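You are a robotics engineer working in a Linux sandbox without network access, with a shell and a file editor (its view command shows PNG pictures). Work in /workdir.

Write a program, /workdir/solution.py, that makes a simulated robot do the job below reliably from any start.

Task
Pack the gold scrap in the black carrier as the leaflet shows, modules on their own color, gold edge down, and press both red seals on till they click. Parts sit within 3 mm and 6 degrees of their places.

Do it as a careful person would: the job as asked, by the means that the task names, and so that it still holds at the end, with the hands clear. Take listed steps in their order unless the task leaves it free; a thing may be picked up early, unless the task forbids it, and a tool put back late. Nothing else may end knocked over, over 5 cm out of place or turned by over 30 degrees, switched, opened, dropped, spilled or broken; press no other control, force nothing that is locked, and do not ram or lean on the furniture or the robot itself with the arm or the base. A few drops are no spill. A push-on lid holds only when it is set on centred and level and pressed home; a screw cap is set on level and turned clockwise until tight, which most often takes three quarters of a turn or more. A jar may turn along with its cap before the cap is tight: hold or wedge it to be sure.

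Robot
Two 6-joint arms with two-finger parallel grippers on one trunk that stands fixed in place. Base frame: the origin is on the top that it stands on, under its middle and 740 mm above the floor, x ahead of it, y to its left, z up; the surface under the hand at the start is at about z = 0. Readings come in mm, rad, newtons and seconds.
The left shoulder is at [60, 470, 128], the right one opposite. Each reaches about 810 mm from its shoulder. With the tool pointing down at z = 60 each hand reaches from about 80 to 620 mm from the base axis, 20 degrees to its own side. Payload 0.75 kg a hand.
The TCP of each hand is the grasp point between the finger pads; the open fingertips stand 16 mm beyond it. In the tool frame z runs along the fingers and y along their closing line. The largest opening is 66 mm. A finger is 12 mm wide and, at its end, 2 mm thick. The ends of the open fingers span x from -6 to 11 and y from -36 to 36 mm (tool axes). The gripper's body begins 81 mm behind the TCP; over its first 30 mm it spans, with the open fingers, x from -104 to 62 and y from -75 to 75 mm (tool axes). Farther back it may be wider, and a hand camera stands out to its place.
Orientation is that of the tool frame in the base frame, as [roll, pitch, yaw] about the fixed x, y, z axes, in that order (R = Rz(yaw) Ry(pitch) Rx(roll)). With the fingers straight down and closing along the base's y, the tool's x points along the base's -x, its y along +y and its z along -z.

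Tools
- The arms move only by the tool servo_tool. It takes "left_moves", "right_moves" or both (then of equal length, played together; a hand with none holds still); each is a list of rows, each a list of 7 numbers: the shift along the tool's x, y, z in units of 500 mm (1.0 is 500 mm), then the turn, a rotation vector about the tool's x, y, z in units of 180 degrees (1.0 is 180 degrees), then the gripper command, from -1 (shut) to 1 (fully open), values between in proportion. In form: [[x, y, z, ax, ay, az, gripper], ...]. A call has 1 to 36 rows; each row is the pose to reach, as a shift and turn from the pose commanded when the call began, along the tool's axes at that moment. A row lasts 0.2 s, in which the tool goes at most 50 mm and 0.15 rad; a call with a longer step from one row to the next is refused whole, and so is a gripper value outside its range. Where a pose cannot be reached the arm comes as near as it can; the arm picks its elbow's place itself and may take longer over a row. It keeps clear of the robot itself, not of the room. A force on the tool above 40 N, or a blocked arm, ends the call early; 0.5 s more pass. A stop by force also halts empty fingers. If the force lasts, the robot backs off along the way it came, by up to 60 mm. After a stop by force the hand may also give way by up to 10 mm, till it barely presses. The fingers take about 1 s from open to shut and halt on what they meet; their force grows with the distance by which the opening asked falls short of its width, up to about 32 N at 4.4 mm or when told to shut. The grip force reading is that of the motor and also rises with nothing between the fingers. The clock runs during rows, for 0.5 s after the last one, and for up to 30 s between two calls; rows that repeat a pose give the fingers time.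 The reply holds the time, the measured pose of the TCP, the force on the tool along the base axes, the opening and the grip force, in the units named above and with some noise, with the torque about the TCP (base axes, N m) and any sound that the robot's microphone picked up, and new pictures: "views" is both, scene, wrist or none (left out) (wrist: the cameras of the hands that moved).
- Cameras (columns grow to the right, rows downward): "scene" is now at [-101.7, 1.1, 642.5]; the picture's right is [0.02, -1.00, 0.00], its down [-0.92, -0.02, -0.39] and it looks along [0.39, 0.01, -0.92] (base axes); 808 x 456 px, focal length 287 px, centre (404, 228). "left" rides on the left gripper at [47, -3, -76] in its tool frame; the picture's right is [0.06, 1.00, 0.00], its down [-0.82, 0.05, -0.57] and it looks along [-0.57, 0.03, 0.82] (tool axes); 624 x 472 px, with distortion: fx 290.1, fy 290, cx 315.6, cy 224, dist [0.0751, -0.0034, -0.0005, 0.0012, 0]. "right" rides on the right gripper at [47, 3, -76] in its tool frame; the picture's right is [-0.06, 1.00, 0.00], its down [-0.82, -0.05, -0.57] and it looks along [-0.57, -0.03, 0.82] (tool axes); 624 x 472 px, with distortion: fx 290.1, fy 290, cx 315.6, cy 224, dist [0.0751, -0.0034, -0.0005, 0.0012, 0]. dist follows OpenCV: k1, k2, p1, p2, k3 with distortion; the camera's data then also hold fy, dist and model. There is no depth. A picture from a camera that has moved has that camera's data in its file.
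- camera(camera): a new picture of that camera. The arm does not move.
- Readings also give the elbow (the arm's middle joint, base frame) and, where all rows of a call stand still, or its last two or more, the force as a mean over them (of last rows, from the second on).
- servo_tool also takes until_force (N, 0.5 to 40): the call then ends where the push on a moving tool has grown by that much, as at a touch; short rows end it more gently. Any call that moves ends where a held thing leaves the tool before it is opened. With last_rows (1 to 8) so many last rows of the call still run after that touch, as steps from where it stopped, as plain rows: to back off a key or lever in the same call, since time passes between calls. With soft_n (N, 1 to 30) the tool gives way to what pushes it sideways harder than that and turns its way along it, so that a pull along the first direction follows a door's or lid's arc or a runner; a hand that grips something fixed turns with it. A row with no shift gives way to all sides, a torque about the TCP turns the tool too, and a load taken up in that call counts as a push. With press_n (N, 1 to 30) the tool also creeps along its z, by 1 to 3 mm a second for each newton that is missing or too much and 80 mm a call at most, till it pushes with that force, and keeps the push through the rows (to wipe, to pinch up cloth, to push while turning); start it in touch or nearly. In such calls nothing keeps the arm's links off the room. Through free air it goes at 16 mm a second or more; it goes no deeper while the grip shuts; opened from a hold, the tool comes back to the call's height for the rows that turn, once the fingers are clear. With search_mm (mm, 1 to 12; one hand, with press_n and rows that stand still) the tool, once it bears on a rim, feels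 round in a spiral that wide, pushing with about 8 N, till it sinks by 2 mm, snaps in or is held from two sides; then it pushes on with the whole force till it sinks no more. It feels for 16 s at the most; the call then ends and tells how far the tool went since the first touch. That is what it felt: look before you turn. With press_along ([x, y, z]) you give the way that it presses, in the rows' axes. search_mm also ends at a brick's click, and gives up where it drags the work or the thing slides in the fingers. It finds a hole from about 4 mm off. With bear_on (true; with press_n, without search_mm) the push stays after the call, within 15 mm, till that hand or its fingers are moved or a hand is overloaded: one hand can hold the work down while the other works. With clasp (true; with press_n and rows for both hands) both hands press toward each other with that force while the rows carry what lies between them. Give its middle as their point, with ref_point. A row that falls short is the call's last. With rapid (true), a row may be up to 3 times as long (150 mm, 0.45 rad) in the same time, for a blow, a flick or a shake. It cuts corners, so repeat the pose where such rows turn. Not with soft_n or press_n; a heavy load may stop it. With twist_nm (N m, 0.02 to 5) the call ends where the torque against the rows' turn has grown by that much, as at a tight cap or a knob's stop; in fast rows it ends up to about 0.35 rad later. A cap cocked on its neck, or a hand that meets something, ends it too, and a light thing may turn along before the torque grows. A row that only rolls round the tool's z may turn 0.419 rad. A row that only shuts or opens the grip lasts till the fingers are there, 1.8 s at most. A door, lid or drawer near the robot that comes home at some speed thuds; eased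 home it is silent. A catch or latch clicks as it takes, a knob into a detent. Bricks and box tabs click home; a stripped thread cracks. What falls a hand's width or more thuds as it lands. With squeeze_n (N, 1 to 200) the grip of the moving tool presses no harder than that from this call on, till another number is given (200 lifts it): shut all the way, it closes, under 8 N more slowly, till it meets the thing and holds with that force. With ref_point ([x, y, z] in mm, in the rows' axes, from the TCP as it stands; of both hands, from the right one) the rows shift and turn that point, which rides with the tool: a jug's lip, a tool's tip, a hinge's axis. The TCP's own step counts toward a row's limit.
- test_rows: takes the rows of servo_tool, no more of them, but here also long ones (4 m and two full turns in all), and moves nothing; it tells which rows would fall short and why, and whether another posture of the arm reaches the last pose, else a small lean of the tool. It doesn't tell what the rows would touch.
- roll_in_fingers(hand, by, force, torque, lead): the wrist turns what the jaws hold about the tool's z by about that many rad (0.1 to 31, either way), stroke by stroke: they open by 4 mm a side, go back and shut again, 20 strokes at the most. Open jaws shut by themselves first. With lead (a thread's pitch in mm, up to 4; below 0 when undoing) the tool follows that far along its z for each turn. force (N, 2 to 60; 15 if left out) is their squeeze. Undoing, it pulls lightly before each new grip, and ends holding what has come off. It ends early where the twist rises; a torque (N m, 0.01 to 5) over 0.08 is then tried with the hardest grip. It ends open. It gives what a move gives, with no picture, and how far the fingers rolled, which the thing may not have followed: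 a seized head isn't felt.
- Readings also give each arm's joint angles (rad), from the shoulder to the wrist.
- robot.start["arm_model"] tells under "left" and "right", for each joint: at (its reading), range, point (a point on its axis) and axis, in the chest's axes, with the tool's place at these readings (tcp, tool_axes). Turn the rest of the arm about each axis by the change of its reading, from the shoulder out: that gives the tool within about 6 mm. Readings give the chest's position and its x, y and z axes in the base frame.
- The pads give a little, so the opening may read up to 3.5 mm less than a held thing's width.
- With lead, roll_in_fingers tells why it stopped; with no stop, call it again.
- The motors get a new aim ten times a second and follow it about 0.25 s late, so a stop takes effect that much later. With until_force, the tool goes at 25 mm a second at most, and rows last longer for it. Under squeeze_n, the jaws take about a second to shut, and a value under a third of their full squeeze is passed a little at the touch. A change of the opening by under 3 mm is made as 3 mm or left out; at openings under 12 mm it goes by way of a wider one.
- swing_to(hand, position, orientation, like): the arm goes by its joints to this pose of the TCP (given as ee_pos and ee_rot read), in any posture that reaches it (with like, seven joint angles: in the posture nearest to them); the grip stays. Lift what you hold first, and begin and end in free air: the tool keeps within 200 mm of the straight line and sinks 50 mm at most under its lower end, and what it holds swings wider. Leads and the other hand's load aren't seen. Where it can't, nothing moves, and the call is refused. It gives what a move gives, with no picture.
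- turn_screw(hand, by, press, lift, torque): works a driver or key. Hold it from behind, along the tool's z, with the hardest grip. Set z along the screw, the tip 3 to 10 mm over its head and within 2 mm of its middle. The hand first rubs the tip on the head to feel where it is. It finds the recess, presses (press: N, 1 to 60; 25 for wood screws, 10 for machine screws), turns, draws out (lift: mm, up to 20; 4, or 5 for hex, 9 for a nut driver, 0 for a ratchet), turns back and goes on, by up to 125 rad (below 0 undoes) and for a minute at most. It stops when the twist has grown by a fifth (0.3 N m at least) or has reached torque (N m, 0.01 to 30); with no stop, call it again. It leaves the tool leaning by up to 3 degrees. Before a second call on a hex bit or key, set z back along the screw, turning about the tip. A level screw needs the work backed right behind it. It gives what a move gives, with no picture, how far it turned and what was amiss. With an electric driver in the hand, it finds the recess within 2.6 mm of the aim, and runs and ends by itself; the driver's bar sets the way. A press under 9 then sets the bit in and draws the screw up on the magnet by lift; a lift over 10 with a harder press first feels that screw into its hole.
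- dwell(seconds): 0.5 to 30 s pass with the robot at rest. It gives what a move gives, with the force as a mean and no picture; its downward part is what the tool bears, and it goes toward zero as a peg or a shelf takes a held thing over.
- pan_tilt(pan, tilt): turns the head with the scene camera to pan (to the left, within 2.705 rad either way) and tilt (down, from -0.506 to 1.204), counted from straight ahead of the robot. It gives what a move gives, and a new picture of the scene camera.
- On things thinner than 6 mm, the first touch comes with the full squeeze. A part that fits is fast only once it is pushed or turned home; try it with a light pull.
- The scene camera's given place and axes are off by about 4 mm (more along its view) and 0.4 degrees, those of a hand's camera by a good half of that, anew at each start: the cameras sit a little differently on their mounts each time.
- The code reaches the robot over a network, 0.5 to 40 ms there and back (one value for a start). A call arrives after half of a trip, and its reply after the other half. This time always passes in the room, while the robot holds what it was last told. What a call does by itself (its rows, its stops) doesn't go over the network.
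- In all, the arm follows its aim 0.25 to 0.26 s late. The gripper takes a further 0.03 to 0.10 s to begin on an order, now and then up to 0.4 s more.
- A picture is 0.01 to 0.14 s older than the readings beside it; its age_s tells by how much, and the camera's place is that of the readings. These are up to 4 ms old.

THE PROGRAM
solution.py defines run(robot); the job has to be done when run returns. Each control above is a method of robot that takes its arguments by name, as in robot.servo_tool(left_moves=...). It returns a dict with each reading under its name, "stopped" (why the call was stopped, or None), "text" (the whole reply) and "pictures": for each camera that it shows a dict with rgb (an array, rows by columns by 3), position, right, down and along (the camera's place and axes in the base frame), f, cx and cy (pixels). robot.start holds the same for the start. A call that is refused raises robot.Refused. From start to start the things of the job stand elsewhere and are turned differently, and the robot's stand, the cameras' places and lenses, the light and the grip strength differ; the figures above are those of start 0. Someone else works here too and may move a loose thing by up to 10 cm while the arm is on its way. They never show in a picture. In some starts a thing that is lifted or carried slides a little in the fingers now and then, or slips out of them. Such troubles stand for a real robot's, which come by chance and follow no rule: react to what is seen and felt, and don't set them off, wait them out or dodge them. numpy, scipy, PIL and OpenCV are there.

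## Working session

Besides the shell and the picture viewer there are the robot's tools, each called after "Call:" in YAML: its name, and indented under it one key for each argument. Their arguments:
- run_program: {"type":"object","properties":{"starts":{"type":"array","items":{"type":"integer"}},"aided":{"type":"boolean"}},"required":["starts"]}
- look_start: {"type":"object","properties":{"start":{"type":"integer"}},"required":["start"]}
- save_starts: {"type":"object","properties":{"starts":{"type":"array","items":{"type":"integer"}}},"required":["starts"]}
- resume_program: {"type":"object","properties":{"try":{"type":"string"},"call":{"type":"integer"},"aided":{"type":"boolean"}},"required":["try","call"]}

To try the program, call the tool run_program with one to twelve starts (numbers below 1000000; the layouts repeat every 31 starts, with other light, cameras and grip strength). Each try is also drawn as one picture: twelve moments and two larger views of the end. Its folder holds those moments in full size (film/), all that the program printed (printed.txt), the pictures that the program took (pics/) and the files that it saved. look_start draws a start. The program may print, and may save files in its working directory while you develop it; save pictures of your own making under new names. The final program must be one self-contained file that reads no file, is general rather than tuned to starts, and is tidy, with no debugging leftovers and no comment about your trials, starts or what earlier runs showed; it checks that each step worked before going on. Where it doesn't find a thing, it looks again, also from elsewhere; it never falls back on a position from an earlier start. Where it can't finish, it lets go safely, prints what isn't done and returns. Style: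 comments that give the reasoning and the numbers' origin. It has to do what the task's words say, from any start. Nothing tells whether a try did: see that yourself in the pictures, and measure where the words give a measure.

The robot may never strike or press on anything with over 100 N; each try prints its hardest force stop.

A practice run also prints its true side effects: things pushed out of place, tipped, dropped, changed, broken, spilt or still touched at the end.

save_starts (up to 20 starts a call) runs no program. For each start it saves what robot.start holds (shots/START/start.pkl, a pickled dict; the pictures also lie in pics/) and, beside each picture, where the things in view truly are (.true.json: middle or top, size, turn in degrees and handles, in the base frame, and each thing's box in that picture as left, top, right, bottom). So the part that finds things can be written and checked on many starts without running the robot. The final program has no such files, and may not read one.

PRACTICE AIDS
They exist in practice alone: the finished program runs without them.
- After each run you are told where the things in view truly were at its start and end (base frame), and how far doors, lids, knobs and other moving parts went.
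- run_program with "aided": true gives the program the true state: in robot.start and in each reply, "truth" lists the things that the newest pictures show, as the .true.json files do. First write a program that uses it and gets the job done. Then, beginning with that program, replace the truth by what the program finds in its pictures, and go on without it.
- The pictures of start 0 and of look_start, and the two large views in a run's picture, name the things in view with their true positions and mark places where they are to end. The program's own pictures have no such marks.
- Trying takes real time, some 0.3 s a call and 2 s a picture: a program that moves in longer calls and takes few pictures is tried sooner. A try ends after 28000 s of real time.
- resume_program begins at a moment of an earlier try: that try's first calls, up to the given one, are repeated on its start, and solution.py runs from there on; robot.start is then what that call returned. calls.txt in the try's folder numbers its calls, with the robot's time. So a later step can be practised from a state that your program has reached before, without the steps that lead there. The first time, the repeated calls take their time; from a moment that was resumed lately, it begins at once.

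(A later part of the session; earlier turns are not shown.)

```bash
cd /workdir/dev; grep -n "PACK\|TROUBLE" ../runs/034_start125/log.txt | tail -12; awk '/PACK large/{f=1} /PACK bar/{f=0} f' ../runs/034_start125/log.txt | cut -c1-230 | awk '/PACK small/{f=1} f' | head -120
```

```text
346: 427.5 #232 PACK blue module1 [-20.   0.   8.] yaw 90.0 tilt 0.0
420: 505.5 #281 PACK blue module0 [0. 0. 8.] yaw 90.0 tilt 0.0
510: 576.9 #333 PACK large chip1 [ 48.  -38.   13.4] yaw 0.0 tilt 0.0
562: 654.2 #371 TROUBLE the large chip does not sit right
564: 654.2 #371 PACK large chip1 [ 48.  -38.   13.4] yaw 0.0 tilt 0.0
603: 686.3 #395 PACK large chip0 [48.  38.  13.4] yaw 0.0 tilt 0.0
659: 751.7 #427 PACK small chip0 [ 99.  -38.   13.4] yaw 0.0 tilt 0.0
705: 812.0 #455 PACK small chip1 [99.  38.  13.4] yaw 0.0 tilt 0.0
777: 907.6 #502 PACK bar0 [-50.   0.  38.] yaw 0.0 tilt 0.0
829: 957.3 #534 PACK lid0 [0. 0. 8.] yaw 0.0 tilt 0.0
888:1011.2 #568 PACK seal1 [-152.     0.    13.2] yaw 0.0 tilt 0.0
932:1063.7 #598 PACK seal0 [152.    0.   13.2] yaw 0.0 tilt 0.0
 751.7 #427 PACK small chip0 [ 99.  -38.   13.4] yaw 0.0 tilt 0.0
 751.7 #427   plan direct 168 3.0
 751.7 #427 take left small chip0 G([0. 0. 4.] z [-0.   -0.5  -0.87] x [-0.   -0.87  0.5 ]) [0. 0. 1.]
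 759.6 #430   look 162 left
 759.6 #430    ok   small chip0 80/80e5.1s2.2 [379.6 -94.9  14.9] yaw 3.8 tilt 0.1  ERR [ 1.6  5.1 -1.1] true yaw -86.0 tilt 0
 760.7 #431   grip l 46 -> 46.1 F 0.1
 763.2 #432   approach l miss [-2.8  -0.63 -5.17 14.55  6.42  3.07] lead [-6. -3. -1. -0.  0. -7.] q2 0.96
 765.9 #433   approach l miss [ 0.26  0.29  0.5  -0.19  1.83 -1.45] lead [  0. -14.   7. -12.  -8.  10.] q2 0.98
 767.8 #435   grip l 0 -> 33.9 F 20.5
 769.5 #437   look 163 left
 769.5 #437    ok   small chip0 52/66e2.6s1.1 52/66e2.6s0.7 [378.4 -95.4  64.8] yaw 4.1 tilt 0.8 nudge [ 1.14  0.05 -0.42  0.14  1.1  -0.05] ERR [ 2.4  4.7 -1.2] true yaw -86.0 tilt 1
 769.5 #437 insert left [ 99.  -38.   13.4] yaw -90.0 tilt 0.0
 769.5 #437 park right
 797.8 #444   look 164 left
 797.8 #444    ok   large chip0 59/84e2.6s3.1 [114.1 139.5  13.3] yaw 81.2 tilt 0.8  ERR [ 2.2  1.5 -0.7] true yaw -9.0 tilt 0
 797.8 #444    ok   large chip1 64/75e2.5s1.1 [124.8 215.7  13.2] yaw 81.4 tilt 0.4  ERR [ 2.9  2.7 -0.8] true yaw -9.0 tilt 0
 797.8 #444    ok   carrier0 60/65e3.8s2.9 66/66e4.2s1.7 [166.9 170.8  -0. ] yaw 171.2 tilt 0.1  ERR [ 2.   1.8 -0. ] true yaw 171.0 tilt 0
 797.8 #444    FAIL small chip0 22/66e-0.4s0.6 22/66e-0.4s0.2 [ 72.7 227.7  64.4] yaw 81.2 tilt 1.1 nudge [ 1.14  0.05 -0.43  0.14  1.1  -0.05] ERR [ 2.8  2.8 -0.6] true yaw -9.0 tilt 2
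 801.1 #445   approach l miss [-1.69  1.51 -0.38 -1.84 22.78 -3.05] lead [ -1. -14.   8. -10. -10.   8.] q2 2.43
 801.1 #446   look 165 left
 801.1 #446    ok   large chip0 30/51e2.0s1.2 [114.4 139.6  13.8] yaw 81.1 tilt 1.2  ERR [ 2.5  1.6 -0.2] true yaw -9.0 tilt 0
 801.1 #446    ok   large chip1 37/56e2.2s1.7 [125.  215.5  13.4] yaw 81.3 tilt 0.5  ERR [ 3.   2.5 -0.6] true yaw -9.0 tilt 0
 801.1 #446    ok   carrier0 54/56e4.7s2.4 [167.  170.6  -0. ] yaw 171.2 tilt 0.1  ERR [ 2.   1.6 -0. ] true yaw 171.0 tilt 0
 801.1 #446    FAIL small chip0 24/66e0.0s0.5 23/66e0.0s0.2 [ 72.3 223.7  29.1] yaw 81.2 tilt 1.0 nudge [ 1.15  0.05 -0.43  0.14  1.11 -0.05] ERR [ 2.4  2.8 -0.9] true yaw -9.0 tilt 2
 804.5 #447   approach l miss [ 0.36  0.32  0.99  0.36 -5.39  4.44] lead [ -7.  -1.   0.   8.   5. -10.] q2 2.43
 804.5 #448   look 166 left
 804.5 #448    ok   large chip0 30/50e1.7s0.8 [114.6 139.6  13.8] yaw 81.2 tilt 1.2  ERR [ 2.7  1.5 -0.2] true yaw -9.0 tilt 0
 804.5 #448    ok   large chip1 34/56e2.0s1.1 [125.1 215.4  13.4] yaw 81.3 tilt 0.5  ERR [ 3.1  2.4 -0.6] true yaw -9.0 tilt 0
 804.5 #448    ok   carrier0 45/48e3.9s1.7 48/48e4.2s1.4 [167.  170.5  -0. ] yaw 171.1 tilt 0.1  ERR [ 2.1  1.5 -0. ] true yaw 171.0 tilt 0
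 804.5 #448    ok   small chip0 33/66e0.8s0.4 33/66e0.8s0.1 [ 74.8 222.2  23.7] yaw 81.4 tilt 0.5 nudge [ 1.28  0.05 -0.5   0.12  1.23 -0.05] ERR [ 2.7  2.2 -1.3] true yaw -9.0 tilt 1
 806.6 #450   look 167 left
 806.6 #450    ok   large chip0 26/39e1.1s0.8 [114.4 139.4  14. ] yaw 81.3 tilt 1.2  ERR [ 2.4  1.4 -0. ] true yaw -9.0 tilt 0
 806.6 #450    ok   large chip1 29/45e1.8s2.3 [125.7 215.   13.4] yaw 80.7 tilt 0.5  ERR [ 3.8  2.  -0.6] true yaw -9.0 tilt 0
 806.6 #450    ok   carrier0 45/50e3.7s3.3 51/51e4.1s1.5 [167.1 169.8  -0. ] yaw 170.7 tilt 0.1  ERR [ 2.2  0.8 -0. ] true yaw 171.0 tilt 0
 806.6 #450    ok   small chip0 30/66e0.5s1.8 35/66e0.9s0.5 [ 74.  220.6  16.3] yaw 81.1 tilt 1.1 nudge [ 1.45  0.06 -0.94  0.09  1.48 -0.07] ERR [ 2.   2.6 -1.7] true yaw -9.0 tilt 4
 806.6 #450   misfit [-1.6 -2.7  2.7] z [2.8 2.2 2.6 3.2] F [-1.6, 4.1, 15.3] w 34.2 aim-q [ 1.2  2.4 -3.6]
 806.6 #450 release left
 809.4 #452   grip l 46 -> 46.1 F 0.1
 812.0 #454   grip l 66 -> 65.9 F 0.1
 812.0 #455   look 168 left
 812.0 #455    ok   large chip0 83/106e3.3s1.6 [115.5 138.1  13.7] yaw 81.2 tilt 0.9  ERR [ 3.5 -0.  -0.3] true yaw -9.0 tilt 0
 812.0 #455    ok   large chip1 80/108e2.4s1.0 [125.8 214.2  13.4] yaw 81.3 tilt 0.5  ERR [ 3.8  1.2 -0.6] true yaw -9.0 tilt 0
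 812.0 #455    ok   carrier0 57/87e2.5s1.3 86/86e4.2s2.6 [167.8 169.6  -0. ] yaw 171.2 tilt 0.1  ERR [ 2.9  0.7 -0. ] true yaw 171.0 tilt 0
 812.0 #455 verify small chip0 [ 99.  -38.   13.4] yaw -90.0 tilt 0.0 [<<run_path>.View object at 0x7fbcff919db0>]
 812.0 #455    ok   small chip0 80/80e5.1s2.3 [ 74.9 219.4  14.2] yaw 81.0 tilt 5.2  ERR [ 2.9  1.8 -2.8] true yaw -9.0 tilt 10
 812.0 #455   misfit [-0.9 -2.6  0.6] z [-0.9 -1.1  2.1  2.3] 
 812.0 #455 PACK small chip1 [99.  38.  13.4] yaw 0.0 tilt 0.0
 812.0 #455   plan direct 168 None
 812.0 #455   plan relay 168 4.3
 812.0 #455 take right small chip1 G([0. 0. 1.] z [ 0.  0. -1.] x [-1.  0. -0.]) [0. 0. 1.]
 826.8 #457   look 169 right
 826.8 #457    ok   small chip1 78/80e5.0s3.0 [ 387.1 -224.1   15.6] yaw -81.9 tilt 0.0  ERR [ 3.1  3.9 -0.4] true yaw -82.0 tilt 0
 827.9 #458   grip r 46 -> 46.1 F 0.0
 830.4 #459   approach r miss [ -2.33  -2.39   2.53   6.57 -15.86   1.17] lead [ -5. -25.  19.  -3. -19.  -0.] q2 1.82
 833.2 #460   approach r miss [-1.24  0.39 -1.14 -0.43  2.33 -2.22] lead [-5. -5. -1.  2.  1. -2.] q2 1.80
 835.0 #462   grip r 0 -> 33.9 F 20.3
 836.7 #464   look 170 right
 836.7 #464    ok   small chip1 38/66e1.5s0.6 38/66e1.5s0.3 [ 385.3 -225.4   72.2] yaw -81.7 tilt 1.0 nudge [-0.67  0.02  0.08 -0.04 -0.71  0.01] ERR [ 3.4  2.6 -0.8] true yaw -82.0 tilt 0
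 836.7 #464 set_down right [200.  20.   0.] yaw 180.0 tilt 0.0
 848.6 #468   look 171 right
 848.6 #468    ok   small chip1 19/66e-0.4s2.0 35/66e1.6s1.2 [200.6  17.9  53.2] yaw 179.1 tilt 0.8 nudge [-1.78 -0.14  3.66 -0.05 -1.26  0.03] ERR [-0.4  3.  -3.8] true yaw 179.0 tilt 1
 851.4 #469   approach r miss [-0.48  0.15 -0.97 -6.71  6.95 -8.03] lead [-6. -5. -3.  2.  2. -4.] q2 1.28
 854.1 #470   approach r miss [ 0.34 -1.66 -0.64 -1.62 -0.45  4.68] lead [ -6. -12.   7.  -4.  -9.  -9.] q2 1.30
 855.2 #471 release right
 857.2 #473   grip r 46 -> 46.1 F 0.1
 859.9 #475   grip r 66 -> 65.9 F 0.0
 859.9 #476   look 172 right
 859.9 #476    ok   small chip1 62/80e3.1s1.7 62/80e3.1s1.7 [199.5  20.3  -0.1] yaw 180.0 tilt 0.0  ERR [ 0.5  3.3 -0.1] true yaw -180.0 tilt 0
 859.9 #476   plan direct 234 2.2
 859.9 #476 take left small chip1 G([0. 0. 1.] z [-0.  0. -1.] x [ 1. -0. -0.]) [0. 0. 1.]
 859.9 #476 park right
 879.3 #482   look 173 left
 879.3 #482    ok   small chip1 74/80e3.4s2.6 74/80e3.4s0.8 [201.3  20.5  -0. ] yaw -179.8 tilt 0.0  ERR [ 2.3  3.5 -0. ] true yaw -180.0 tilt 0
 880.5 #483   grip l 46 -> 46.1 F 0.0
 883.1 #484   approach l miss [ 0.08  1.31 -3.57 13.8  -1.67 -2.46] lead [-5. -0.  1.  7. -1. -7.] q2 1.47
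 885.8 #485   approach l miss [ 0.44 -0.15  0.58 -0.41 -4.87 -1.46] lead [ -4. -10.   4.   1.  -7.  -5.] q2 1.48
 888.1 #487   grip l 0 -> 34.2 F 19.9
 889.9 #489   look 174 left
 889.9 #489    ok   small chip1 35/66e1.7s0.5 35/66e1.7s0.4 [202.1  22.1  54.5] yaw -179.6 tilt 0.5 nudge [-0.33  0.14 -0.09  0.01  0.03  0.02] ERR [ 4.1  4.1 -0.5] true yaw -179.0 tilt 0
 889.9 #489 insert left [99.  38.  13.4] yaw 0.0 tilt 0.0
 893.1 #491   look 175 left
 893.1 #491    ok   large chip0 47/48e3.1s1.7 [115.8 139.7  13.8] yaw 81.4 tilt 1.1  ERR [ 3.8  1.6 -0.2] true yaw -9.0 tilt 0
 893.1 #491    FAIL large chip1 3/12e0.1s0.1 [126.  215.6  13.4] yaw 81.4 tilt 0.6  ERR [ 4.   2.6 -0.6] true yaw -9.0 tilt 0
 893.1 #491    ok   small chip0 39/80e1.7s2.5 [ 76.6 222.2  13.9] yaw 82.3 tilt 1.2  ERR [ 4.5  4.2 -3.1] true yaw -9.0 tilt 10
 893.1 #491    ok   carrier0 103/103e5.3s1.9 [168.  170.7   0. ] yaw 171.2 tilt 0.1  ERR [3.1 1.7 0. ] true yaw 171.0 tilt 0
 893.1 #491    ok   small chip1 50/66e3.1s1.0 50/66e3.1s0.5 [ 63.6 147.6  65.7] yaw 171.3 tilt 0.9 nudge [-0.11  0.09 -0.41  0.04  0.62 -0.06] ERR [ 4.7  2.6 -0.3] true yaw 171.0 tilt 0
 896.5 #492   approach l miss [ 0.32  0.74  0.59 -3.24  1.78 -1.12] lead [-3. -9.  4. -2. -6. -4.] q2 2.12
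 896.5 #493   look 176 left
 896.5 #493    ok   large chip0 82/87e3.3s0.9 [115.8 139.8  13.8] yaw 81.3 tilt 1.1  ERR [ 3.8  1.7 -0.2] true yaw -9.0 tilt 0
 896.5 #493    FAIL large chip1 0/0e0.0s0.0 [126.1 215.6  13.4] yaw 81.4 tilt 0.6  ERR [ 4.1  2.6 -0.6] true yaw -9.0 tilt 0
 896.5 #493    ok   small chip0 33/69e1.1s0.9 [ 76.4 221.6  13.7] yaw 82.5 tilt 1.5  ERR [ 4.3  3.7 -3.3] true yaw -9.0 tilt 10
 896.5 #493    ok   carrier0 44/45e2.6s1.1 [168.1 170.8   0. ] yaw 171.2 tilt 0.1  ERR [3.1 1.8 0. ] true yaw 171.0 tilt 0
 896.5 #493    ok   small chip1 52/66e3.9s0.5 49/65e3.1s0.3 [ 65.  148.7  30.7] yaw 171.2 tilt 0.4 nudge [-0.02  0.09 -0.51  0.04  0.77 -0.08] ERR [ 4.   2.7 -0.3] true yaw 171.0 tilt 0
 900.0 #494   approach l miss [-0.35 -0.01  0.15 -2.92 -1.31  1.9 ] lead [-5. -4. -0.  0. -4. -9.] q2 2.13
 900.0 #495   look 177 left
 900.0 #495    ok   large chip0 87/88e3.4s0.7 [115.8 139.7  13.8] yaw 81.3 tilt 1.1  ERR [ 3.8  1.7 -0.2] true yaw -9.0 tilt 0
 900.0 #495    FAIL large chip1 0/0e0.0s0.0 [126.1 215.6  13.4] yaw 81.3 tilt 0.6  ERR [ 4.1  2.6 -0.6] true yaw -9.0 tilt 0
 900.0 #495    FAIL small chip0 21/63e0.2s0.8 [ 76.5 221.7  13.4] yaw 82.5 tilt 1.6  ERR [ 4.4  3.8 -3.6] true yaw -9.0 tilt 10
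 900.0 #495    ok   carrier0 39/41e2.5s0.9 39/41e2.5s0.8 [168.1 170.8   0.1] yaw 171.2 tilt 0.1  ERR [3.1 1.8 0.1] true yaw 171.0 tilt 0
 900.0 #495    ok   small chip1 52/66e4.0s0.4 52/65e3.5s0.4 [ 64.2 148.4  23.2] yaw 171.3 tilt 0.1 nudge [ 0.03  0.08 -0.61  0.05  0.76 -0.07] ERR [ 3.2  2.4 -0.8] true yaw 171.0 tilt 1
 902.2 #497   look 178 left
 902.2 #497    ok   large chip0 92/103e3.1s1.1 [115.5 139.6  13.7] yaw 81.6 tilt 1.0  ERR [ 3.5  1.5 -0.3] true yaw -9.0 tilt 0
 902.2 #497    FAIL large chip1 0/0e0.0s0.0 [125.4 215.6  13.4] yaw 81.6 tilt 0.5  ERR [ 3.4  2.6 -0.6] true yaw -9.0 tilt 0
 902.2 #497    ok   small chip0 26/45e1.6s3.0 [ 76.  221.6  13.8] yaw 82.1 tilt 1.6  ERR [ 4.   3.8 -3.2] true yaw -9.0 tilt 10
 902.2 #497    ok   carrier0 36/37e1.8s1.4 [167.6 170.7   0.1] yaw 171.1 tilt 0.1  ERR [2.7 1.7 0.1] true yaw 171.0 tilt 0
 902.2 #497    ok   small chip1 53/66e4.2s0.4 56/65e3.9s0.3 [ 63.9 147.6  13.2] yaw 171.2 tilt 0.2 nudge [ 0.11  0.07 -0.68  0.05  0.71 -0.06] ERR [ 3.9  2.6 -0.8] true yaw 171.0 tilt 1
 902.2 #497   misfit [-0.1 -0.9 -0.6] z [-0.7 -0.6 -0.5 -0.6] F [-0.7, 0.1, 4.6] w 33.9 aim-q [ 0.6  0.8 -0.8]
 902.2 #497 release left
 905.0 #499   grip l 46 -> 46.1 F 0.0
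 907.6 #501   grip l 66 -> 65.9 F 0.1
 907.6 #502   look 179 left
 907.6 #502    ok   large chip0 89/106e3.5s0.8 [116.  140.   13.6] yaw 81.5 tilt 0.9  ERR [ 4.1  2.  -0.4] true yaw -9.0 tilt 0
 907.6 #502    FAIL large chip1 14/29e1.1s0.9 [126.2 216.1  13.4] yaw 81.5 tilt 0.5  ERR [ 4.2  3.1 -0.6] true yaw -9.0 tilt 0
 907.6 #502    ok   small chip0 45/77e2.3s0.7 [ 76.3 221.5  14.2] yaw 82.6 tilt 1.9  ERR [ 4.3  3.6 -2.8] true yaw -9.0 tilt 10
 907.6 #502    ok   carrier0 117/117e3.6s0.5 [168.2 171.2   0.1] yaw 171.2 tilt 0.1  ERR [3.3 2.2 0.1] true yaw 171.0 tilt 0
 907.6 #502 verify small chip1 [99.  38.  13.4] yaw 0.0 tilt 0.0 [<<run_path>.View object at 0x7fbcff8484b0>]
 907.6 #502    ok   small chip1 73/80e4.9s0.7 [ 64.2 147.9  13.8] yaw 170.9 tilt 1.3  ERR [ 4.2  3.  -0.2] true yaw 171.0 tilt 0
 907.6 #502   misfit [-0.4 -0.7  0.1] z [-0.4  0.4  0.5 -0.3] 
```

```bash
cd /workdir/dev; grep -n "PACK\|TROUBLE\| plan " ../runs/034_start129/log.txt | cut -c1-160 | tail -50
```

```text
527: 842.4 #406 TROUBLE the right arm was stopped: stopped in row 8 (right hand): the held thing left the tool; the commanded pose is now the measured one
529: 842.4 #406 TROUBLE the large chip has slipped out
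530: 842.4 #406 PACK large chip0 [48.  38.  13.4] yaw 0.0 tilt 0.0
540: 856.6 #413   plan direct 72 None
541: 856.6 #413   plan relay 72 None
542: 856.6 #413   plan resting 72 44.0
563: 914.4 #434 TROUBLE the large chip is not where it was
565: 914.4 #434 PACK large chip0 [48.  38.  13.4] yaw 0.0 tilt 0.0
575: 933.0 #441   plan direct 158 2.0
642:1004.0 #477 PACK small chip0 [ 99.  -38.   13.4] yaw 0.0 tilt 0.0
643:1004.0 #477   plan direct 156 0.2
647:1013.8 #480 TROUBLE the small chip is not where it was
649:1013.8 #480 PACK small chip0 [ 99.  -38.   13.4] yaw 0.0 tilt 0.0
659:1028.1 #487   plan direct 44 None
660:1028.1 #487   plan relay 44 None
661:1028.1 #487   plan resting 44 50.6
665:1050.5 #490 TROUBLE the small chip is not where it was
667:1050.5 #490 PACK small chip0 [ 99.  -38.   13.4] yaw 0.0 tilt 0.0
731:1294.3 #555   plan direct 38 None
732:1294.3 #555   plan relay 38 None
733:1294.3 #555   plan resting 38 87.7
753:1351.9 #576 TROUBLE the small chip is not where it was
755:1351.9 #576 PACK small chip0 [ 99.  -38.   13.4] yaw 0.0 tilt 0.0
797:1511.5 #622   plan direct 102 None
798:1511.5 #622   plan relay 102 None
799:1511.5 #622   plan resting 102 43.4
803:1531.0 #625 TROUBLE the small chip is not where it was
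805:1531.0 #625 PACK small chip0 [ 99.  -38.   13.4] yaw 0.0 tilt 0.0
944:1978.7 #764 TROUBLE the small chip is nowhere to be seen
946:1978.7 #764 PACK small chip0 [ 99.  -38.   13.4] yaw 0.0 tilt 0.0
1128:2612.0 #952 TROUBLE the small chip is nowhere to be seen
1130:2612.0 #952 PACK small chip0 [ 99.  -38.   13.4] yaw 0.0 tilt 0.0
1147:2667.7 #969   plan direct 102 None
1148:2667.7 #969   plan relay 102 None
1149:2667.7 #969   plan resting 102 46.8
1153:2698.1 #973 TROUBLE the small chip is not where it was
1155:2698.1 #973 PACK small chip0 [ 99.  -38.   13.4] yaw 0.0 tilt 0.0
1165:2718.7 #981   plan direct 102 None
1166:2718.7 #981   plan relay 102 None
1167:2718.7 #981   plan resting 102 46.6
1187:2767.1 #1002   plan direct 28 3.6
1191:2778.7 #1006 TROUBLE the small chip is not where it was
1193:2778.7 #1006 PACK small chip0 [ 99.  -38.   13.4] yaw 0.0 tilt 0.0
1292:3014.2 #1090 TROUBLE the small chip is nowhere to be seen
1294:3014.2 #1090 PACK small chip0 [ 99.  -38.   13.4] yaw 0.0 tilt 0.0
1393:3254.5 #1174 TROUBLE the small chip is nowhere to be seen
1395:3254.5 #1174 PACK small chip0 [ 99.  -38.   13.4] yaw 0.0 tilt 0.0
1505:3546.7 #1266 TROUBLE the small chip is nowhere to be seen
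1507:3546.7 #1266 PACK small chip0 [ 99.  -38.   13.4] yaw 0.0 tilt 0.0
1617:3839.6 #1358 TROUBLE the small chip is nowhere to be seen
```

```bash
cd /workdir/dev; sed -n 510,602p ../runs/034_start125/log.txt | cut -c1-230
```

```text
 576.9 #333 PACK large chip1 [ 48.  -38.   13.4] yaw 0.0 tilt 0.0
 576.9 #333   plan direct 174 0.6
 576.9 #333 take left large chip1 G([0. 0. 3.] z [-0.   -0.34 -0.94] x [-0.   -0.94  0.34]) [-0. -0.  1.]
 590.7 #337   look 135 left
 590.7 #337    ok   large chip1 96/108e3.1s0.5 95/108e3.0s0.2 [385.2 -22.8  15. ] yaw 0.0 tilt 0.2  ERR [ 3.2  4.2 -1. ] true yaw -90.0 tilt 0
 592.0 #338   grip l 60 -> 60.2 F 0.0
 594.5 #339   approach l miss [-2.14  0.34 -1.66  5.59  2.71  6.66] lead [-6. -7. -2. -0. -1. -6.] q2 1.14
 597.2 #340   approach l miss [ 1.04 -0.11  0.56  0.58 -0.78 -0.99] lead [-2. -5. -9. -5.  1.  6.] q2 1.14
 599.7 #342   grip l 0 -> 48.0 F 19.8
 601.5 #344   look 136 left
 601.5 #344    ok   large chip1 72/94e2.2s0.6 74/94e2.4s0.4 [384.4 -22.8  66.5] yaw -0.7 tilt 0.5 nudge [ 0.3   0.06 -0.46  0.03 -0.02  0.1 ] ERR [ 2.4  4.2 -0.5] true yaw -91.0 tilt 0
 601.5 #344 insert left [ 48.  -38.   13.4] yaw -90.0 tilt 0.0
 601.5 #344 park right
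 623.4 #351   look 137 left
 623.4 #351    ok   carrier0 141/147e8.9s2.0 [166.4 171.8  -0.1] yaw 171.2 tilt 0.1  ERR [ 2.4  2.8 -0.1] true yaw 171.0 tilt 0
 623.4 #351    ok   large chip1 57/94e0.9s0.6 57/94e0.9s0.2 [122.4 215.8  67.2] yaw 81.0 tilt 0.6 nudge [ 0.38  0.06 -0.57  0.06 -0.06  0.08] ERR [ 2.5  2.9 -0.8] true yaw -9.0 tilt 1
 626.4 #352   approach l miss [-0.78 -1.93  1.62 -3.48 10.63 -4.26] lead [-2. -7. -6. -6. -2.  6.] q2 2.41
 626.4 #353   look 138 left
 626.4 #353    ok   carrier0 124/124e7.8s1.0 [166.3 171.8  -0.1] yaw 171.2 tilt 0.1  ERR [ 2.4  2.8 -0.1] true yaw 171.0 tilt 0
 626.4 #353    ok   large chip1 58/94e0.8s0.3 58/94e0.8s0.1 [123.4 213.3  31.2] yaw 81.0 tilt 0.7 nudge [ 0.39  0.06 -0.62  0.07 -0.16  0.08] ERR [ 2.5  3.3 -0.8] true yaw -9.0 tilt 1
 629.6 #354   approach l miss [-0.2   0.43  0.71 -4.16 -8.03 -3.31] lead [ -8.  -3.   1.   9.  -1. -14.] q2 2.43
 629.6 #355   look 139 left
 629.6 #355    ok   carrier0 119/119e7.8s0.8 [166.3 171.7  -0.1] yaw 171.2 tilt 0.1  ERR [ 2.3  2.8 -0.1] true yaw 171.0 tilt 0
 629.6 #355    ok   large chip1 53/94e0.8s0.3 57/94e1.0s0.2 [124.1 215.4  23.5] yaw 81.0 tilt 0.6 nudge [ 0.36  0.06 -0.57  0.08 -0.12  0.09] ERR [ 2.   3.5 -0.5] true yaw -9.0 tilt 1
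 631.3 #357   look 140 left
 631.3 #357    ok   carrier0 113/114e7.1s0.4 [166.  171.8  -0.1] yaw 171.1 tilt 0.1  ERR [ 2.1  2.8 -0.1] true yaw 171.0 tilt 0
 631.3 #357    ok   large chip1 64/95e1.2s1.8 63/94e1.3s0.6 [123.3 213.   17.1] yaw 81.3 tilt 0.6 nudge [ 0.4   0.05 -0.97 -0.02 -0.36  0.08] ERR [ 2.3  3.  -0.9] true yaw -9.0 tilt 2
 631.3 #357   misfit [-1.2 -3.7  3.6] z [3.5 3.3 3.8 3.9] F [-0.4, 4.9, 13.8] w 48.3 aim-q [ 1.5  3.4 -4.1]
 631.3 #357   approach l miss [-1.21 -3.75 -0.    0.   -0.    2.54] lead [-4. -0. -2.  2. -1. -7.] q2 2.43
 632.9 #358   approach-try
 636.2 #360   look 141 left
 636.2 #360    ok   carrier0 115/116e7.1s0.7 [166.  171.1  -0.1] yaw 171.1 tilt 0.1  ERR [ 2.   2.1 -0.1] true yaw 171.0 tilt 0
 636.2 #360    ok   large chip1 50/94e0.5s1.2 59/94e0.9s0.7 [123.3 214.5  17.8] yaw 80.7 tilt 0.3 nudge [ 0.37  0.06 -1.2  -0.03 -0.68  0.08] ERR [ 1.3  2.5 -1.2] true yaw -9.0 tilt 2
 636.2 #360   misfit [-1.2 -1.6  4.3] z [4.3 4.2 4.4 4.5] F [-3.2, 6.2, 20.4] w 48.0 aim-q [ 1.2  2.  -5.2]
 636.2 #360   approach l miss [-1.15 -1.56  0.    0.    0.   -6.27] lead [-1. -6.  5.  3. -3. -4.] q2 2.44
 637.7 #361   approach-try
 641.1 #363   look 142 left
 641.1 #363    ok   carrier0 116/116e7.1s0.5 [165.9 170.8  -0. ] yaw 171.1 tilt 0.1  ERR [ 0.9  1.8 -0. ] true yaw 171.0 tilt 0
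 641.1 #363    ok   large chip1 52/95e0.5s2.4 54/95e0.4s0.7 [125.2 216.8  16.6] yaw 81.3 tilt 0.3 nudge [ 0.32  0.07 -1.76  0.02 -0.83  0.07] ERR [ 1.1  1.8 -1.4] true yaw -8.0 tilt 1
 641.1 #363   misfit [0.8 1.  3.1] z [3.3 3.  2.9 3.3] F [-1.6, 3.4, 16.1] w 48.3 aim-q [-0.8 -0.9 -3.8]
 641.1 #363 release left
 643.5 #365   grip l 60 -> 60.2 F 0.2
 646.1 #367   grip l 66 -> 65.9 F 0.1
 646.1 #368   look 143 left
 646.1 #368    ok   carrier0 176/179e11.0s0.7 [166.3 170.6  -0.1] yaw 171.2 tilt 0.1  ERR [ 1.4  1.6 -0.1] true yaw 171.0 tilt 0
 646.1 #368 verify large chip1 [ 48.  -38.   13.4] yaw -90.0 tilt 0.0 [<<run_path>.View object at 0x7fbcff9eb9d0>]
 646.1 #368    ok   large chip1 95/108e2.7s1.7 [125.5 217.1  14.1] yaw 81.4 tilt 5.8  ERR [ 1.5  1.7 -2. ] true yaw -8.0 tilt 7
 646.1 #368   misfit [0.7 1.2 0.6] z [ 3.1  3.1 -1.9 -1.9] 
 654.2 #371   look 144 left
 654.2 #371    ok   carrier0 214/215e10.2s2.1 [167.3 171.2  -0.1] yaw 171.2 tilt 0.1  ERR [ 2.3  2.2 -0.1] true yaw 171.0 tilt 0
 654.2 #371    ok   large chip1 105/107e4.1s1.8 [127.3 217.6  14. ] yaw 81.4 tilt 5.4  ERR [ 3.2  2.2 -2.1] true yaw -8.0 tilt 7
 654.2 #371   misfit [1.5 1.1 0.5] z [ 3.1  2.6 -2.1 -1.6] 
 654.2 #371 TROUBLE the large chip does not sit right
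 654.2 #371 regroup
 654.2 #371 PACK large chip1 [ 48.  -38.   13.4] yaw 0.0 tilt 0.0
 654.2 #371   plan direct 142 0.5
 654.2 #371 take left large chip1 G([0. 0. 1.] z [-0. -0. -1.] x [ 0.  1. -0.]) [-0.01 -0.09  1.  ]
 657.3 #373   look 145 left
 657.3 #373    ok   large chip1 107/107e4.1s1.7 [126.9 217.9  14.7] yaw 81.4 tilt 5.9  ERR [ 2.9  2.5 -1.3] true yaw -8.0 tilt 7
 658.5 #374   grip l 60 -> 60.2 F 0.1
 661.0 #375   approach l miss [  1.11  -3.94   3.53 -15.28  -0.11  -5.33] lead [ -0. -12.  -8.  -0.  -0.  -0.] q2 2.25
 663.7 #376   approach l miss [ 0.17  0.25  0.23 -1.99 -4.57  6.3 ] lead [ -3.  -6.   1.   3.   0. -10.] q2 2.28
 666.2 #378   grip l 0 -> 48.0 F 19.8
 668.0 #380   look 146 left
 668.0 #380    ok   large chip1 80/94e3.5s1.1 78/94e3.3s0.8 [127.1 220.8  74.4] yaw 82.1 tilt 6.2 nudge [ 0.88  0.08 -0.85 -0.08  0.08  0.16] ERR [ 3.   3.3 -0.6] true yaw -8.0 tilt 7
 668.0 #380 insert left [ 48.  -38.   13.4] yaw -90.0 tilt 0.0
 669.8 #382   look 147 left
 669.8 #382    ok   carrier0 130/138e5.9s1.2 [167.3 171.6  -0. ] yaw 171.2 tilt 0.1  ERR [ 2.4  2.6 -0. ] true yaw 171.0 tilt 0
 669.8 #382    ok   large chip1 75/94e3.3s0.7 78/94e3.5s0.4 [124.7 217.3  61.4] yaw 81.2 tilt 0.8 nudge [ 0.94  0.07 -0.98 -0.03 -0.03  0.19] ERR [ 3.7  3.3 -0.6] true yaw -9.0 tilt 1
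 672.7 #383   approach l miss [ 0.99  1.02 -0.56  2.65 -3.53 -2.08] lead [-2. -5.  0.  1.  1. -4.] q2 2.33
 672.7 #384   look 148 left
 672.7 #384    ok   carrier0 78/88e3.3s1.1 79/88e3.3s1.0 [167.3 171.6  -0. ] yaw 171.2 tilt 0.1  ERR [ 2.3  2.6 -0. ] true yaw 171.0 tilt 0
 672.7 #384    ok   large chip1 80/94e3.4s0.4 76/94e3.1s0.2 [127.6 217.6  29.4] yaw 81.1 tilt 0.3 nudge [ 0.94  0.07 -0.9  -0.08 -0.09  0.19] ERR [ 3.6  3.6 -0.6] true yaw -9.0 tilt 1
 676.0 #385   approach l miss [-0.17 -0.64  0.63 -2.59  1.25  5.39] lead [-3. -5. -2. -4.  2. -4.] q2 2.34
 676.0 #386   look 149 left
 676.0 #386    ok   carrier0 79/86e4.3s1.1 78/86e4.3s1.1 [167.3 171.6  -0. ] yaw 171.2 tilt 0.1  ERR [ 2.3  2.6 -0. ] true yaw 171.0 tilt 0
 676.0 #386    ok   large chip1 10/94e-2.1s3.1 87/96e3.6s1.3 [126.  215.9  18.5] yaw 81.6 tilt 1.2 nudge [ 0.83  0.07  3.96  0.01 -1.38  0.11] ERR [ 2.9  2.9 -1.5] true yaw -8.0 tilt 1
 679.2 #387   approach l miss [ 0.5   0.39  0.49 -0.53  3.36 -1.75] lead [-3. -4. -1. -3.  2. -2.] q2 2.32
 679.2 #388   look 150 left
 679.2 #388    ok   carrier0 77/88e4.5s1.0 79/88e4.6s0.9 [167.3 171.7  -0. ] yaw 171.2 tilt 0.1  ERR [ 2.3  2.7 -0. ] true yaw 171.0 tilt 0
 679.2 #388    ok   large chip1 86/96e3.3s0.4 86/96e3.4s0.4 [126.6 216.7  23.4] yaw 81.1 tilt 0.4 nudge [ 0.79  0.06  3.98  0.09 -1.31  0.11] ERR [ 3.6  2.7 -1.6] true yaw -9.0 tilt 0
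 681.2 #390   look 151 left
 681.2 #390    ok   carrier0 81/87e3.4s0.6 [167.2 171.8  -0. ] yaw 171.2 tilt 0.1  ERR [ 2.2  2.8 -0. ] true yaw 171.0 tilt 0
 681.2 #390    ok   large chip1 79/93e3.3s0.4 79/93e3.3s0.3 [125.3 216.3  13. ] yaw 81.1 tilt 0.4 nudge [ 0.78  0.06  4.02  0.11 -1.25  0.09] ERR [ 3.4  3.3 -1. ] true yaw -9.0 tilt 0
 681.2 #390   misfit [-0.3 -0.4 -0.5] z [-0.6 -0.3 -0.4 -0.7] F [0.1, 0.8, 5.8] w 48.0 aim-q [ 0.3  0.4 -0.8]
 681.2 #390 release left
 683.7 #392   grip l 60 -> 60.2 F 0.2
 686.3 #394   grip l 66 -> 65.9 F 0.0
 686.3 #395   look 152 left
 686.3 #395    ok   carrier0 175/175e8.7s0.9 [167.6 171.8  -0. ] yaw 171.2 tilt 0.1  ERR [ 2.6  2.9 -0. ] true yaw 171.0 tilt 0
 686.3 #395 verify large chip1 [ 48.  -38.   13.4] yaw -90.0 tilt 0.0 [<<run_path>.View object at 0x7fbcff9eb9d0>]
 686.3 #395    ok   large chip1 104/105e4.1s0.6 [125.6 216.3  12.7] yaw 81.3 tilt 0.7  ERR [ 3.6  3.3 -1.3] true yaw -9.0 tilt 0
 686.3 #395   misfit [-0.4 -0.5 -0.8] z [-1.  -0.5 -0.5 -1. ] 
```

```bash
cd /workdir/dev; sed -n 642,760p ../runs/034_start129/log.txt | cut -c1-230; cat ov.py
```

```text
1004.0 #477 PACK small chip0 [ 99.  -38.   13.4] yaw 0.0 tilt 0.0
1004.0 #477   plan direct 156 0.2
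1004.0 #477 take right small chip0 G([0. 0. 1.] z [ 0.  0. -1.] x [-1.  0. -0.]) [0. 0. 1.]
1013.8 #480   look 140 right
1013.8 #480    FAIL small chip0 9/80e-1.9s2.2 9/80e-2.0s0.7 [ 429.4 -149.5   16.3] yaw 96.0 tilt 0.0  ERR [47.4  7.5 14.3] true yaw -77.0 tilt 174
1013.8 #480 TROUBLE the small chip is not where it was
1013.8 #480 regroup
1013.8 #480 PACK small chip0 [ 99.  -38.   13.4] yaw 0.0 tilt 0.0
1013.8 #480 find small chip0 [ 429.4 -149.5   21.5]
1013.8 #480 hunt small chip0 [ 429.4 -149.5   21.5] True
1015.7 #482   look 141 right
1015.7 #482    ok   carrier0 98/98e5.6s0.9 [245.2  96.1   0.2] yaw -86.3 tilt 0.1  ERR [0.2 1.2 0.2] true yaw -87.0 tilt 0
1023.2 #485   look 142 right
1023.2 #485    FAIL carrier0 0/0e0.0s0.0 0/0e0.0s0.0 [245.2  96.1   0.2] yaw -86.3 tilt 0.1  ERR [0.2 1.2 0.2] true yaw -87.0 tilt 0
1028.1 #487   look 143 right
1028.1 #487    ok   carrier0 58/58e4.2s1.4 [245.5  95.6   0.2] yaw -86.3 tilt 0.1  ERR [0.5 0.6 0.2] true yaw -87.0 tilt 0
1028.1 #487    FOUND small chip0 v3 1.3/0.57 1.4/0.58 1.2/0.57 0.2/0.37 1.3/0.58 [ 383.9 -154.8    9.4] yaw 13.4 tilt 173.5 ERR [ 2.4  2.2 -0.6] true yaw -77.0 tilt 174
1028.1 #487   plan direct 44 None
1028.1 #487   plan relay 44 None
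1028.1 #487   plan resting 44 50.6
1028.1 #487 take right small chip0 G([ 0. -0.  4.] z [-0.5   0.    0.87] x [0.87 0.   0.5 ]) [-0.01  0.03  1.  ]
1050.5 #490   look 144 right
1050.5 #490    FAIL small chip0 15/52e-0.8s1.5 19/52e-0.2s1.9 [ 383.9 -154.8    9.4] yaw 13.4 tilt 173.5  ERR [ 2.4  2.2 -0.6] true yaw -77.0 tilt 174
1050.5 #490 TROUBLE the small chip is not where it was
1050.5 #490 regroup
1050.5 #490 PACK small chip0 [ 99.  -38.   13.4] yaw 0.0 tilt 0.0
1050.5 #490 find small chip0 [ 384.51 -154.84    4.21]
1050.5 #490 hunt small chip0 [ 384.51 -154.84    4.21] True
1052.8 #492   look 145 right
1052.8 #492    ok   carrier0 45/45e3.5s1.2 [245.2  95.8   0.2] yaw -86.3 tilt 0.1  ERR [0.2 0.9 0.2] true yaw -87.0 tilt 0
1059.5 #495   look 146 right
1059.5 #495    ok   carrier0 94/99e4.5s1.3 [245.4  96.    0.2] yaw -86.3 tilt 0.1  ERR [0.3 1.  0.2] true yaw -87.0 tilt 0
1067.1 #498   look 147 right
1067.1 #498    ok   carrier0 15/15e1.4s1.4 14/14e1.4s0.3 [245.5  95.7   0.2] yaw -86.3 tilt 0.1  ERR [0.5 0.7 0.2] true yaw -87.0 tilt 0
1067.1 #498    NOTYET small chip0 v3 0.4/0.44 -0.5/0.30 0.3/0.42 -0.4/0.32 [ 383.9 -154.8    9.4] yaw 13.4 tilt 173.5 ERR [ 2.4  2.2 -0.6] true yaw -77.0 tilt 174
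1078.4 #500   look 148 right
1078.4 #500    FAIL carrier0 0/0e0.0s0.0 0/0e0.0s0.0 [245.5  95.7   0.2] yaw -86.3 tilt 0.1  ERR [0.5 0.7 0.2] true yaw -87.0 tilt 0
1078.4 #500    NOTYET small chip0 v4 0.4/0.46 0.6/0.47 -0.8/0.25 -0.2/0.37 [ 383.9 -154.8    9.4] yaw 13.4 tilt 173.5 ERR [ 2.4  2.2 -0.6] true yaw -77.0 tilt 174
1098.8 #504   look 149 right
1098.8 #504    ok   carrier0 102/119e6.1s1.8 102/119e6.1s1.4 [245.7  95.9   0.2] yaw -86.3 tilt 0.1  ERR [0.6 0.9 0.2] true yaw -87.0 tilt 0
1098.8 #504    NOTYET small chip0 v5 0.2/0.44 0.1/0.42 0.3/0.45 -0.4/0.31 [ 383.9 -154.8    9.4] yaw 13.4 tilt 173.5 ERR [ 2.4  2.2 -0.6] true yaw -77.0 tilt 174
1098.8 #504 park right
1119.5 #508   look 150 scene
1119.5 #508 hunt small chip0 [ 378. -154.   18.] True
1123.3 #510   look 151 right
1123.3 #510    ok   carrier0 38/38e2.8s0.8 [245.7  95.8   0.2] yaw -86.3 tilt 0.1  ERR [0.7 0.8 0.2] true yaw -87.0 tilt 0
1130.0 #513   look 152 right
1130.0 #513    FAIL carrier0 0/0e0.0s0.0 0/0e0.0s0.0 [245.7  95.8   0.2] yaw -86.3 tilt 0.1  ERR [0.7 0.8 0.2] true yaw -87.0 tilt 0
1141.1 #517   look 153 right
1141.1 #517    ok   carrier0 112/126e6.3s1.1 112/126e6.3s0.8 [245.8  95.9   0.2] yaw -86.4 tilt 0.1  ERR [0.7 0.9 0.2] true yaw -87.0 tilt 0
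1141.1 #517    NOTYET small chip0 v3 0.5/0.45 0.5/0.47 0.5/0.49 0.4/0.44 [ 383.9 -154.8    9.4] yaw 13.4 tilt 173.5 ERR [ 2.4  2.2 -0.6] true yaw -77.0 tilt 174
1153.3 #519   look 154 right
1153.3 #519    ok   carrier0 93/98e2.6s1.2 [245.8  96.    0.2] yaw -86.3 tilt 0.1  ERR [0.8 1.  0.2] true yaw -87.0 tilt 0
1153.3 #519    NOTYET small chip0 v4 0.5/0.49 0.6/0.52 -0.4/0.37 -0.3/0.34 [ 383.9 -154.8    9.4] yaw 13.4 tilt 173.5 ERR [ 2.4  2.2 -0.6] true yaw -77.0 tilt 174
1170.4 #522   look 155 right
1170.4 #522    ok   carrier0 15/16e1.2s1.0 14/16e1.0s0.3 [245.9  95.9   0.2] yaw -86.3 tilt 0.2  ERR [0.9 0.9 0.2] true yaw -87.0 tilt 0
1170.4 #522    NOTYET small chip0 v5 -0.4/0.35 0.5/0.52 0.4/0.49 -0.4/0.38 [ 383.9 -154.8    9.4] yaw 13.4 tilt 173.5 ERR [ 2.4  2.2 -0.6] true yaw -77.0 tilt 174
1170.4 #522 hunt small chip0 [ 304. -208.   18.] False
1186.5 #524   look 156 right
1186.5 #524    FAIL carrier0 0/0e0.0s0.0 0/0e0.0s0.0 [245.9  95.9   0.2] yaw -86.3 tilt 0.2  ERR [0.9 0.9 0.2] true yaw -87.0 tilt 0
1197.1 #528   look 157 right
1197.1 #528    ok   carrier0 121/132e6.9s1.3 121/132e6.7s1.1 [246.   96.    0.2] yaw -86.4 tilt 0.2  ERR [0.9 1.  0.2] true yaw -87.0 tilt 0
1202.2 #530   look 158 right
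1202.2 #530    ok   carrier0 89/96e2.5s1.3 89/96e2.5s0.4 [246.   96.1   0.2] yaw -86.4 tilt 0.2  ERR [1.  1.1 0.2] true yaw -87.0 tilt 0
1202.2 #530    NOTYET small chip0 v3 0.3/0.45 0.3/0.46 0.3/0.44 0.2/0.41 [ 383.9 -154.8    9.4] yaw 13.4 tilt 173.5 ERR [ 2.4  2.2 -0.6] true yaw -77.0 tilt 174
1202.2 #530 park right
1223.8 #536   look 159 left
1223.8 #536    ok   carrier0 15/15e0.7s2.2 14/14e0.7s0.6 [245.6  96.4   0.2] yaw -86.3 tilt 0.1  ERR [0.6 1.4 0.2] true yaw -87.0 tilt 0
1223.8 #536    NOTYET small chip0 v4 0.5/0.48 0.4/0.48 0.5/0.49 0.4/0.48 [ 383.9 -154.8    9.4] yaw 13.4 tilt 173.5 ERR [ 2.4  2.2 -0.6] true yaw -77.0 tilt 174
1238.1 #538   look 160 left
1238.1 #538    FAIL carrier0 0/0e0.0s0.0 0/0e0.0s0.0 [245.6  96.4   0.2] yaw -86.3 tilt 0.1  ERR [0.6 1.4 0.2] true yaw -87.0 tilt 0
1238.1 #538    NOTYET small chip0 v5 0.4/0.47 0.7/0.53 0.6/0.52 0.3/0.47 [ 383.9 -154.8    9.4] yaw 13.4 tilt 173.5 ERR [ 2.4  2.2 -0.6] true yaw -77.0 tilt 174
1238.1 #538 hunt small chip0 [ 282. -188.   18.] False
1251.1 #540   look 161 left
1251.1 #540    FAIL carrier0 0/1e0.0s0.0 0/1e0.0s0.0 [245.6  96.4   0.2] yaw -86.3 tilt 0.1  ERR [0.6 1.4 0.2] true yaw -87.0 tilt 0
1255.9 #542   look 162 left
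1255.9 #542    FAIL carrier0 11/11e0.7s1.5 11/11e0.7s0.4 [245.4  96.6   0.2] yaw -86.3 tilt 0.1  ERR [0.3 1.6 0.2] true yaw -87.0 tilt 0
1255.9 #542 park left
1269.7 #548   look 163 right
1269.7 #548    ok   carrier0 69/74e2.4s0.6 69/74e2.4s0.3 [245.4  96.6   0.2] yaw -86.3 tilt 0.1  ERR [0.4 1.6 0.2] true yaw -87.0 tilt 0
1269.7 #548    FOUND small chip0 v3 1.3/0.54 1.3/0.55 -0.0/0.38 1.3/0.54 1.3/0.54 [ 384.4 -153.9   10. ] yaw 13.8 tilt 173.9 ERR [2.8 3.2 0.1] true yaw -77.0 tilt 174
1269.7 #548 hunt small chip0 [ 384.96 -153.84    4.86] True
1281.5 #550   look 164 right
1281.5 #550    ok   carrier0 180/182e8.5s1.0 [245.4  96.6   0.2] yaw -86.3 tilt 0.1  ERR [0.4 1.7 0.2] true yaw -87.0 tilt 0
1289.8 #553   look 165 right
1289.8 #553    FAIL carrier0 0/0e0.0s0.0 0/0e0.0s0.0 [245.4  96.6   0.2] yaw -86.3 tilt 0.1  ERR [0.4 1.7 0.2] true yaw -87.0 tilt 0
1294.3 #555   look 166 right
1294.3 #555    FAIL carrier0 0/0e0.0s0.0 0/0e0.0s0.0 [245.4  96.6   0.2] yaw -86.3 tilt 0.1  ERR [0.4 1.7 0.2] true yaw -87.0 tilt 0
1294.3 #555    FOUND small chip0 v3 1.4/0.59 1.4/0.57 0.0/0.41 1.5/0.60 1.4/0.59 [ 383.4 -154.7    9.2] yaw -166.0 tilt 174.6 ERR [ 1.8  2.2 -0.8] true yaw -77.0 tilt 174
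1294.3 #555   plan direct 38 None
1294.3 #555   plan relay 38 None
1294.3 #555   plan resting 38 87.7
1294.3 #555 take right small chip0 G([ 0. -0.  6.] z [-0.17  0.    0.98] x [0.98 0.   0.17]) [-0.01  0.04  1.  ]
1319.6 #557   look 167 right
1319.6 #557    ok   small chip0 42/64e1.7s1.5 41/64e1.6s1.0 [ 383.6 -154.9    9.5] yaw -166.3 tilt 174.4  ERR [ 2.   2.1 -0.5] true yaw -77.0 tilt 174
1320.9 #558   grip r 46 -> 45.9 F 0.0
1323.5 #559   approach r miss [ 0.83  3.44  4.63  8.99 -5.88  7.08] lead [ -0. -12.  -8.  -0.  -0.  -0.] q2 1.79
1326.2 #560   approach r miss [-0.36 -0.19 -0.13 -1.35  2.69 -2.05] lead [-3. -7.  0. -4. -2.  7.] q2 1.81
1328.0 #562   grip r 0 -> 34.0 F 20.7
1329.8 #564   look 168 right
1329.8 #564    ok   small chip0 29/40e2.4s2.3 30/41e2.4s0.8 [ 382.4 -156.6   66.8] yaw -166.5 tilt 170.9 nudge [ 0.61 -0.03 -1.09 -0.09 -3.77 -0.03] ERR [ 1.1  1.4 -0.1] true yaw -77.0 tilt 174
1329.8 #564 set_down right [ 156.1 -122.3   18.7] yaw 30.0 tilt 120.0
1339.3 #568   look 169 right
1339.3 #568    ok   small chip0 26/40e2.0s0.4 26/40e2.0s0.4 [ 158.9 -119.6   77.8] yaw 28.9 tilt 120.4 nudge [ 0.64 -0.03 -1.16 -0.2  -3.8  -0.03] ERR [ 1.9  2.1 -0.2] true yaw 119.0 tilt 117
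1342.1 #569   approach r miss [-1.15  0.57  0.76  7.38  5.16 -0.79] lead [-3. -7.  1. -5. -4.  7.] q2 2.42
1344.8 #570   approach r miss [ 0.38 -0.96 -0.1  -4.75  1.09 -3.06] lead [-5. -4.  1. -5. -2.  1.] q2 2.43
1346.0 #571 release right
1349.0 #573   grip r 46 -> 45.9 F 0.1
1351.9 #575   grip r 66 -> 66.0 F 0.1
1351.9 #576   look 170 right
1351.9 #576    FAIL small chip0 15/64e-1.0s1.8 16/64e-0.9s1.3 [ 156.1 -122.3   18.7] yaw 30.0 tilt 120.0  
1351.9 #576 TROUBLE the small chip is not where it was
1351.9 #576 regroup
1351.9 #576 PACK small chip0 [ 99.  -38.   13.4] yaw 0.0 tilt 0.0
1351.9 #576 find small chip0 [ 160.   -120.     16.11]
1351.9 #576 hunt small chip0 [ 160.   -120.     16.11] True
1357.4 #579   look 171 right
1357.4 #579    ok   carrier0 125/125e4.3s1.1 [245.4  96.8   0.2] yaw -86.3 tilt 0.2  
1363.1 #581   look 172 right
"""ov.py run n n n ... [c=cols] [k=scale] : overlays side by side (wrist pictures turned upright)"""
import sys,glob; from vw import *
a=[x for x in sys.argv[2:] if '=' not in x]; o=dict(x.split('=') for x in sys.argv[2:] if '=' in x)
ims=[]
for n in a:
    run,n=n.split(':') if ':' in n else (sys.argv[1],n)
    im=cv2.imread(f'/workdir/runs/{run}'+f'/ov{int(n):03d}.jpg')
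    if 'crop' in o: u0,v0,u1,v1=map(int,o['crop'].split(',')); im=im[v0:v1,u0:u1]
    k=float(o.get('k',1)); im=cv2.resize(im,None,fx=k,fy=k,interpolation=cv2.INTER_AREA if k<1 else cv2.INTER_CUBIC)
    cv2.putText(im,n,(4,16),0,.55,(255,255,255),2); ims.append(im)
cv2.imwrite('/workdir/v/a.png',grid(ims,int(o.get('c',min(3,len(ims))))))
```

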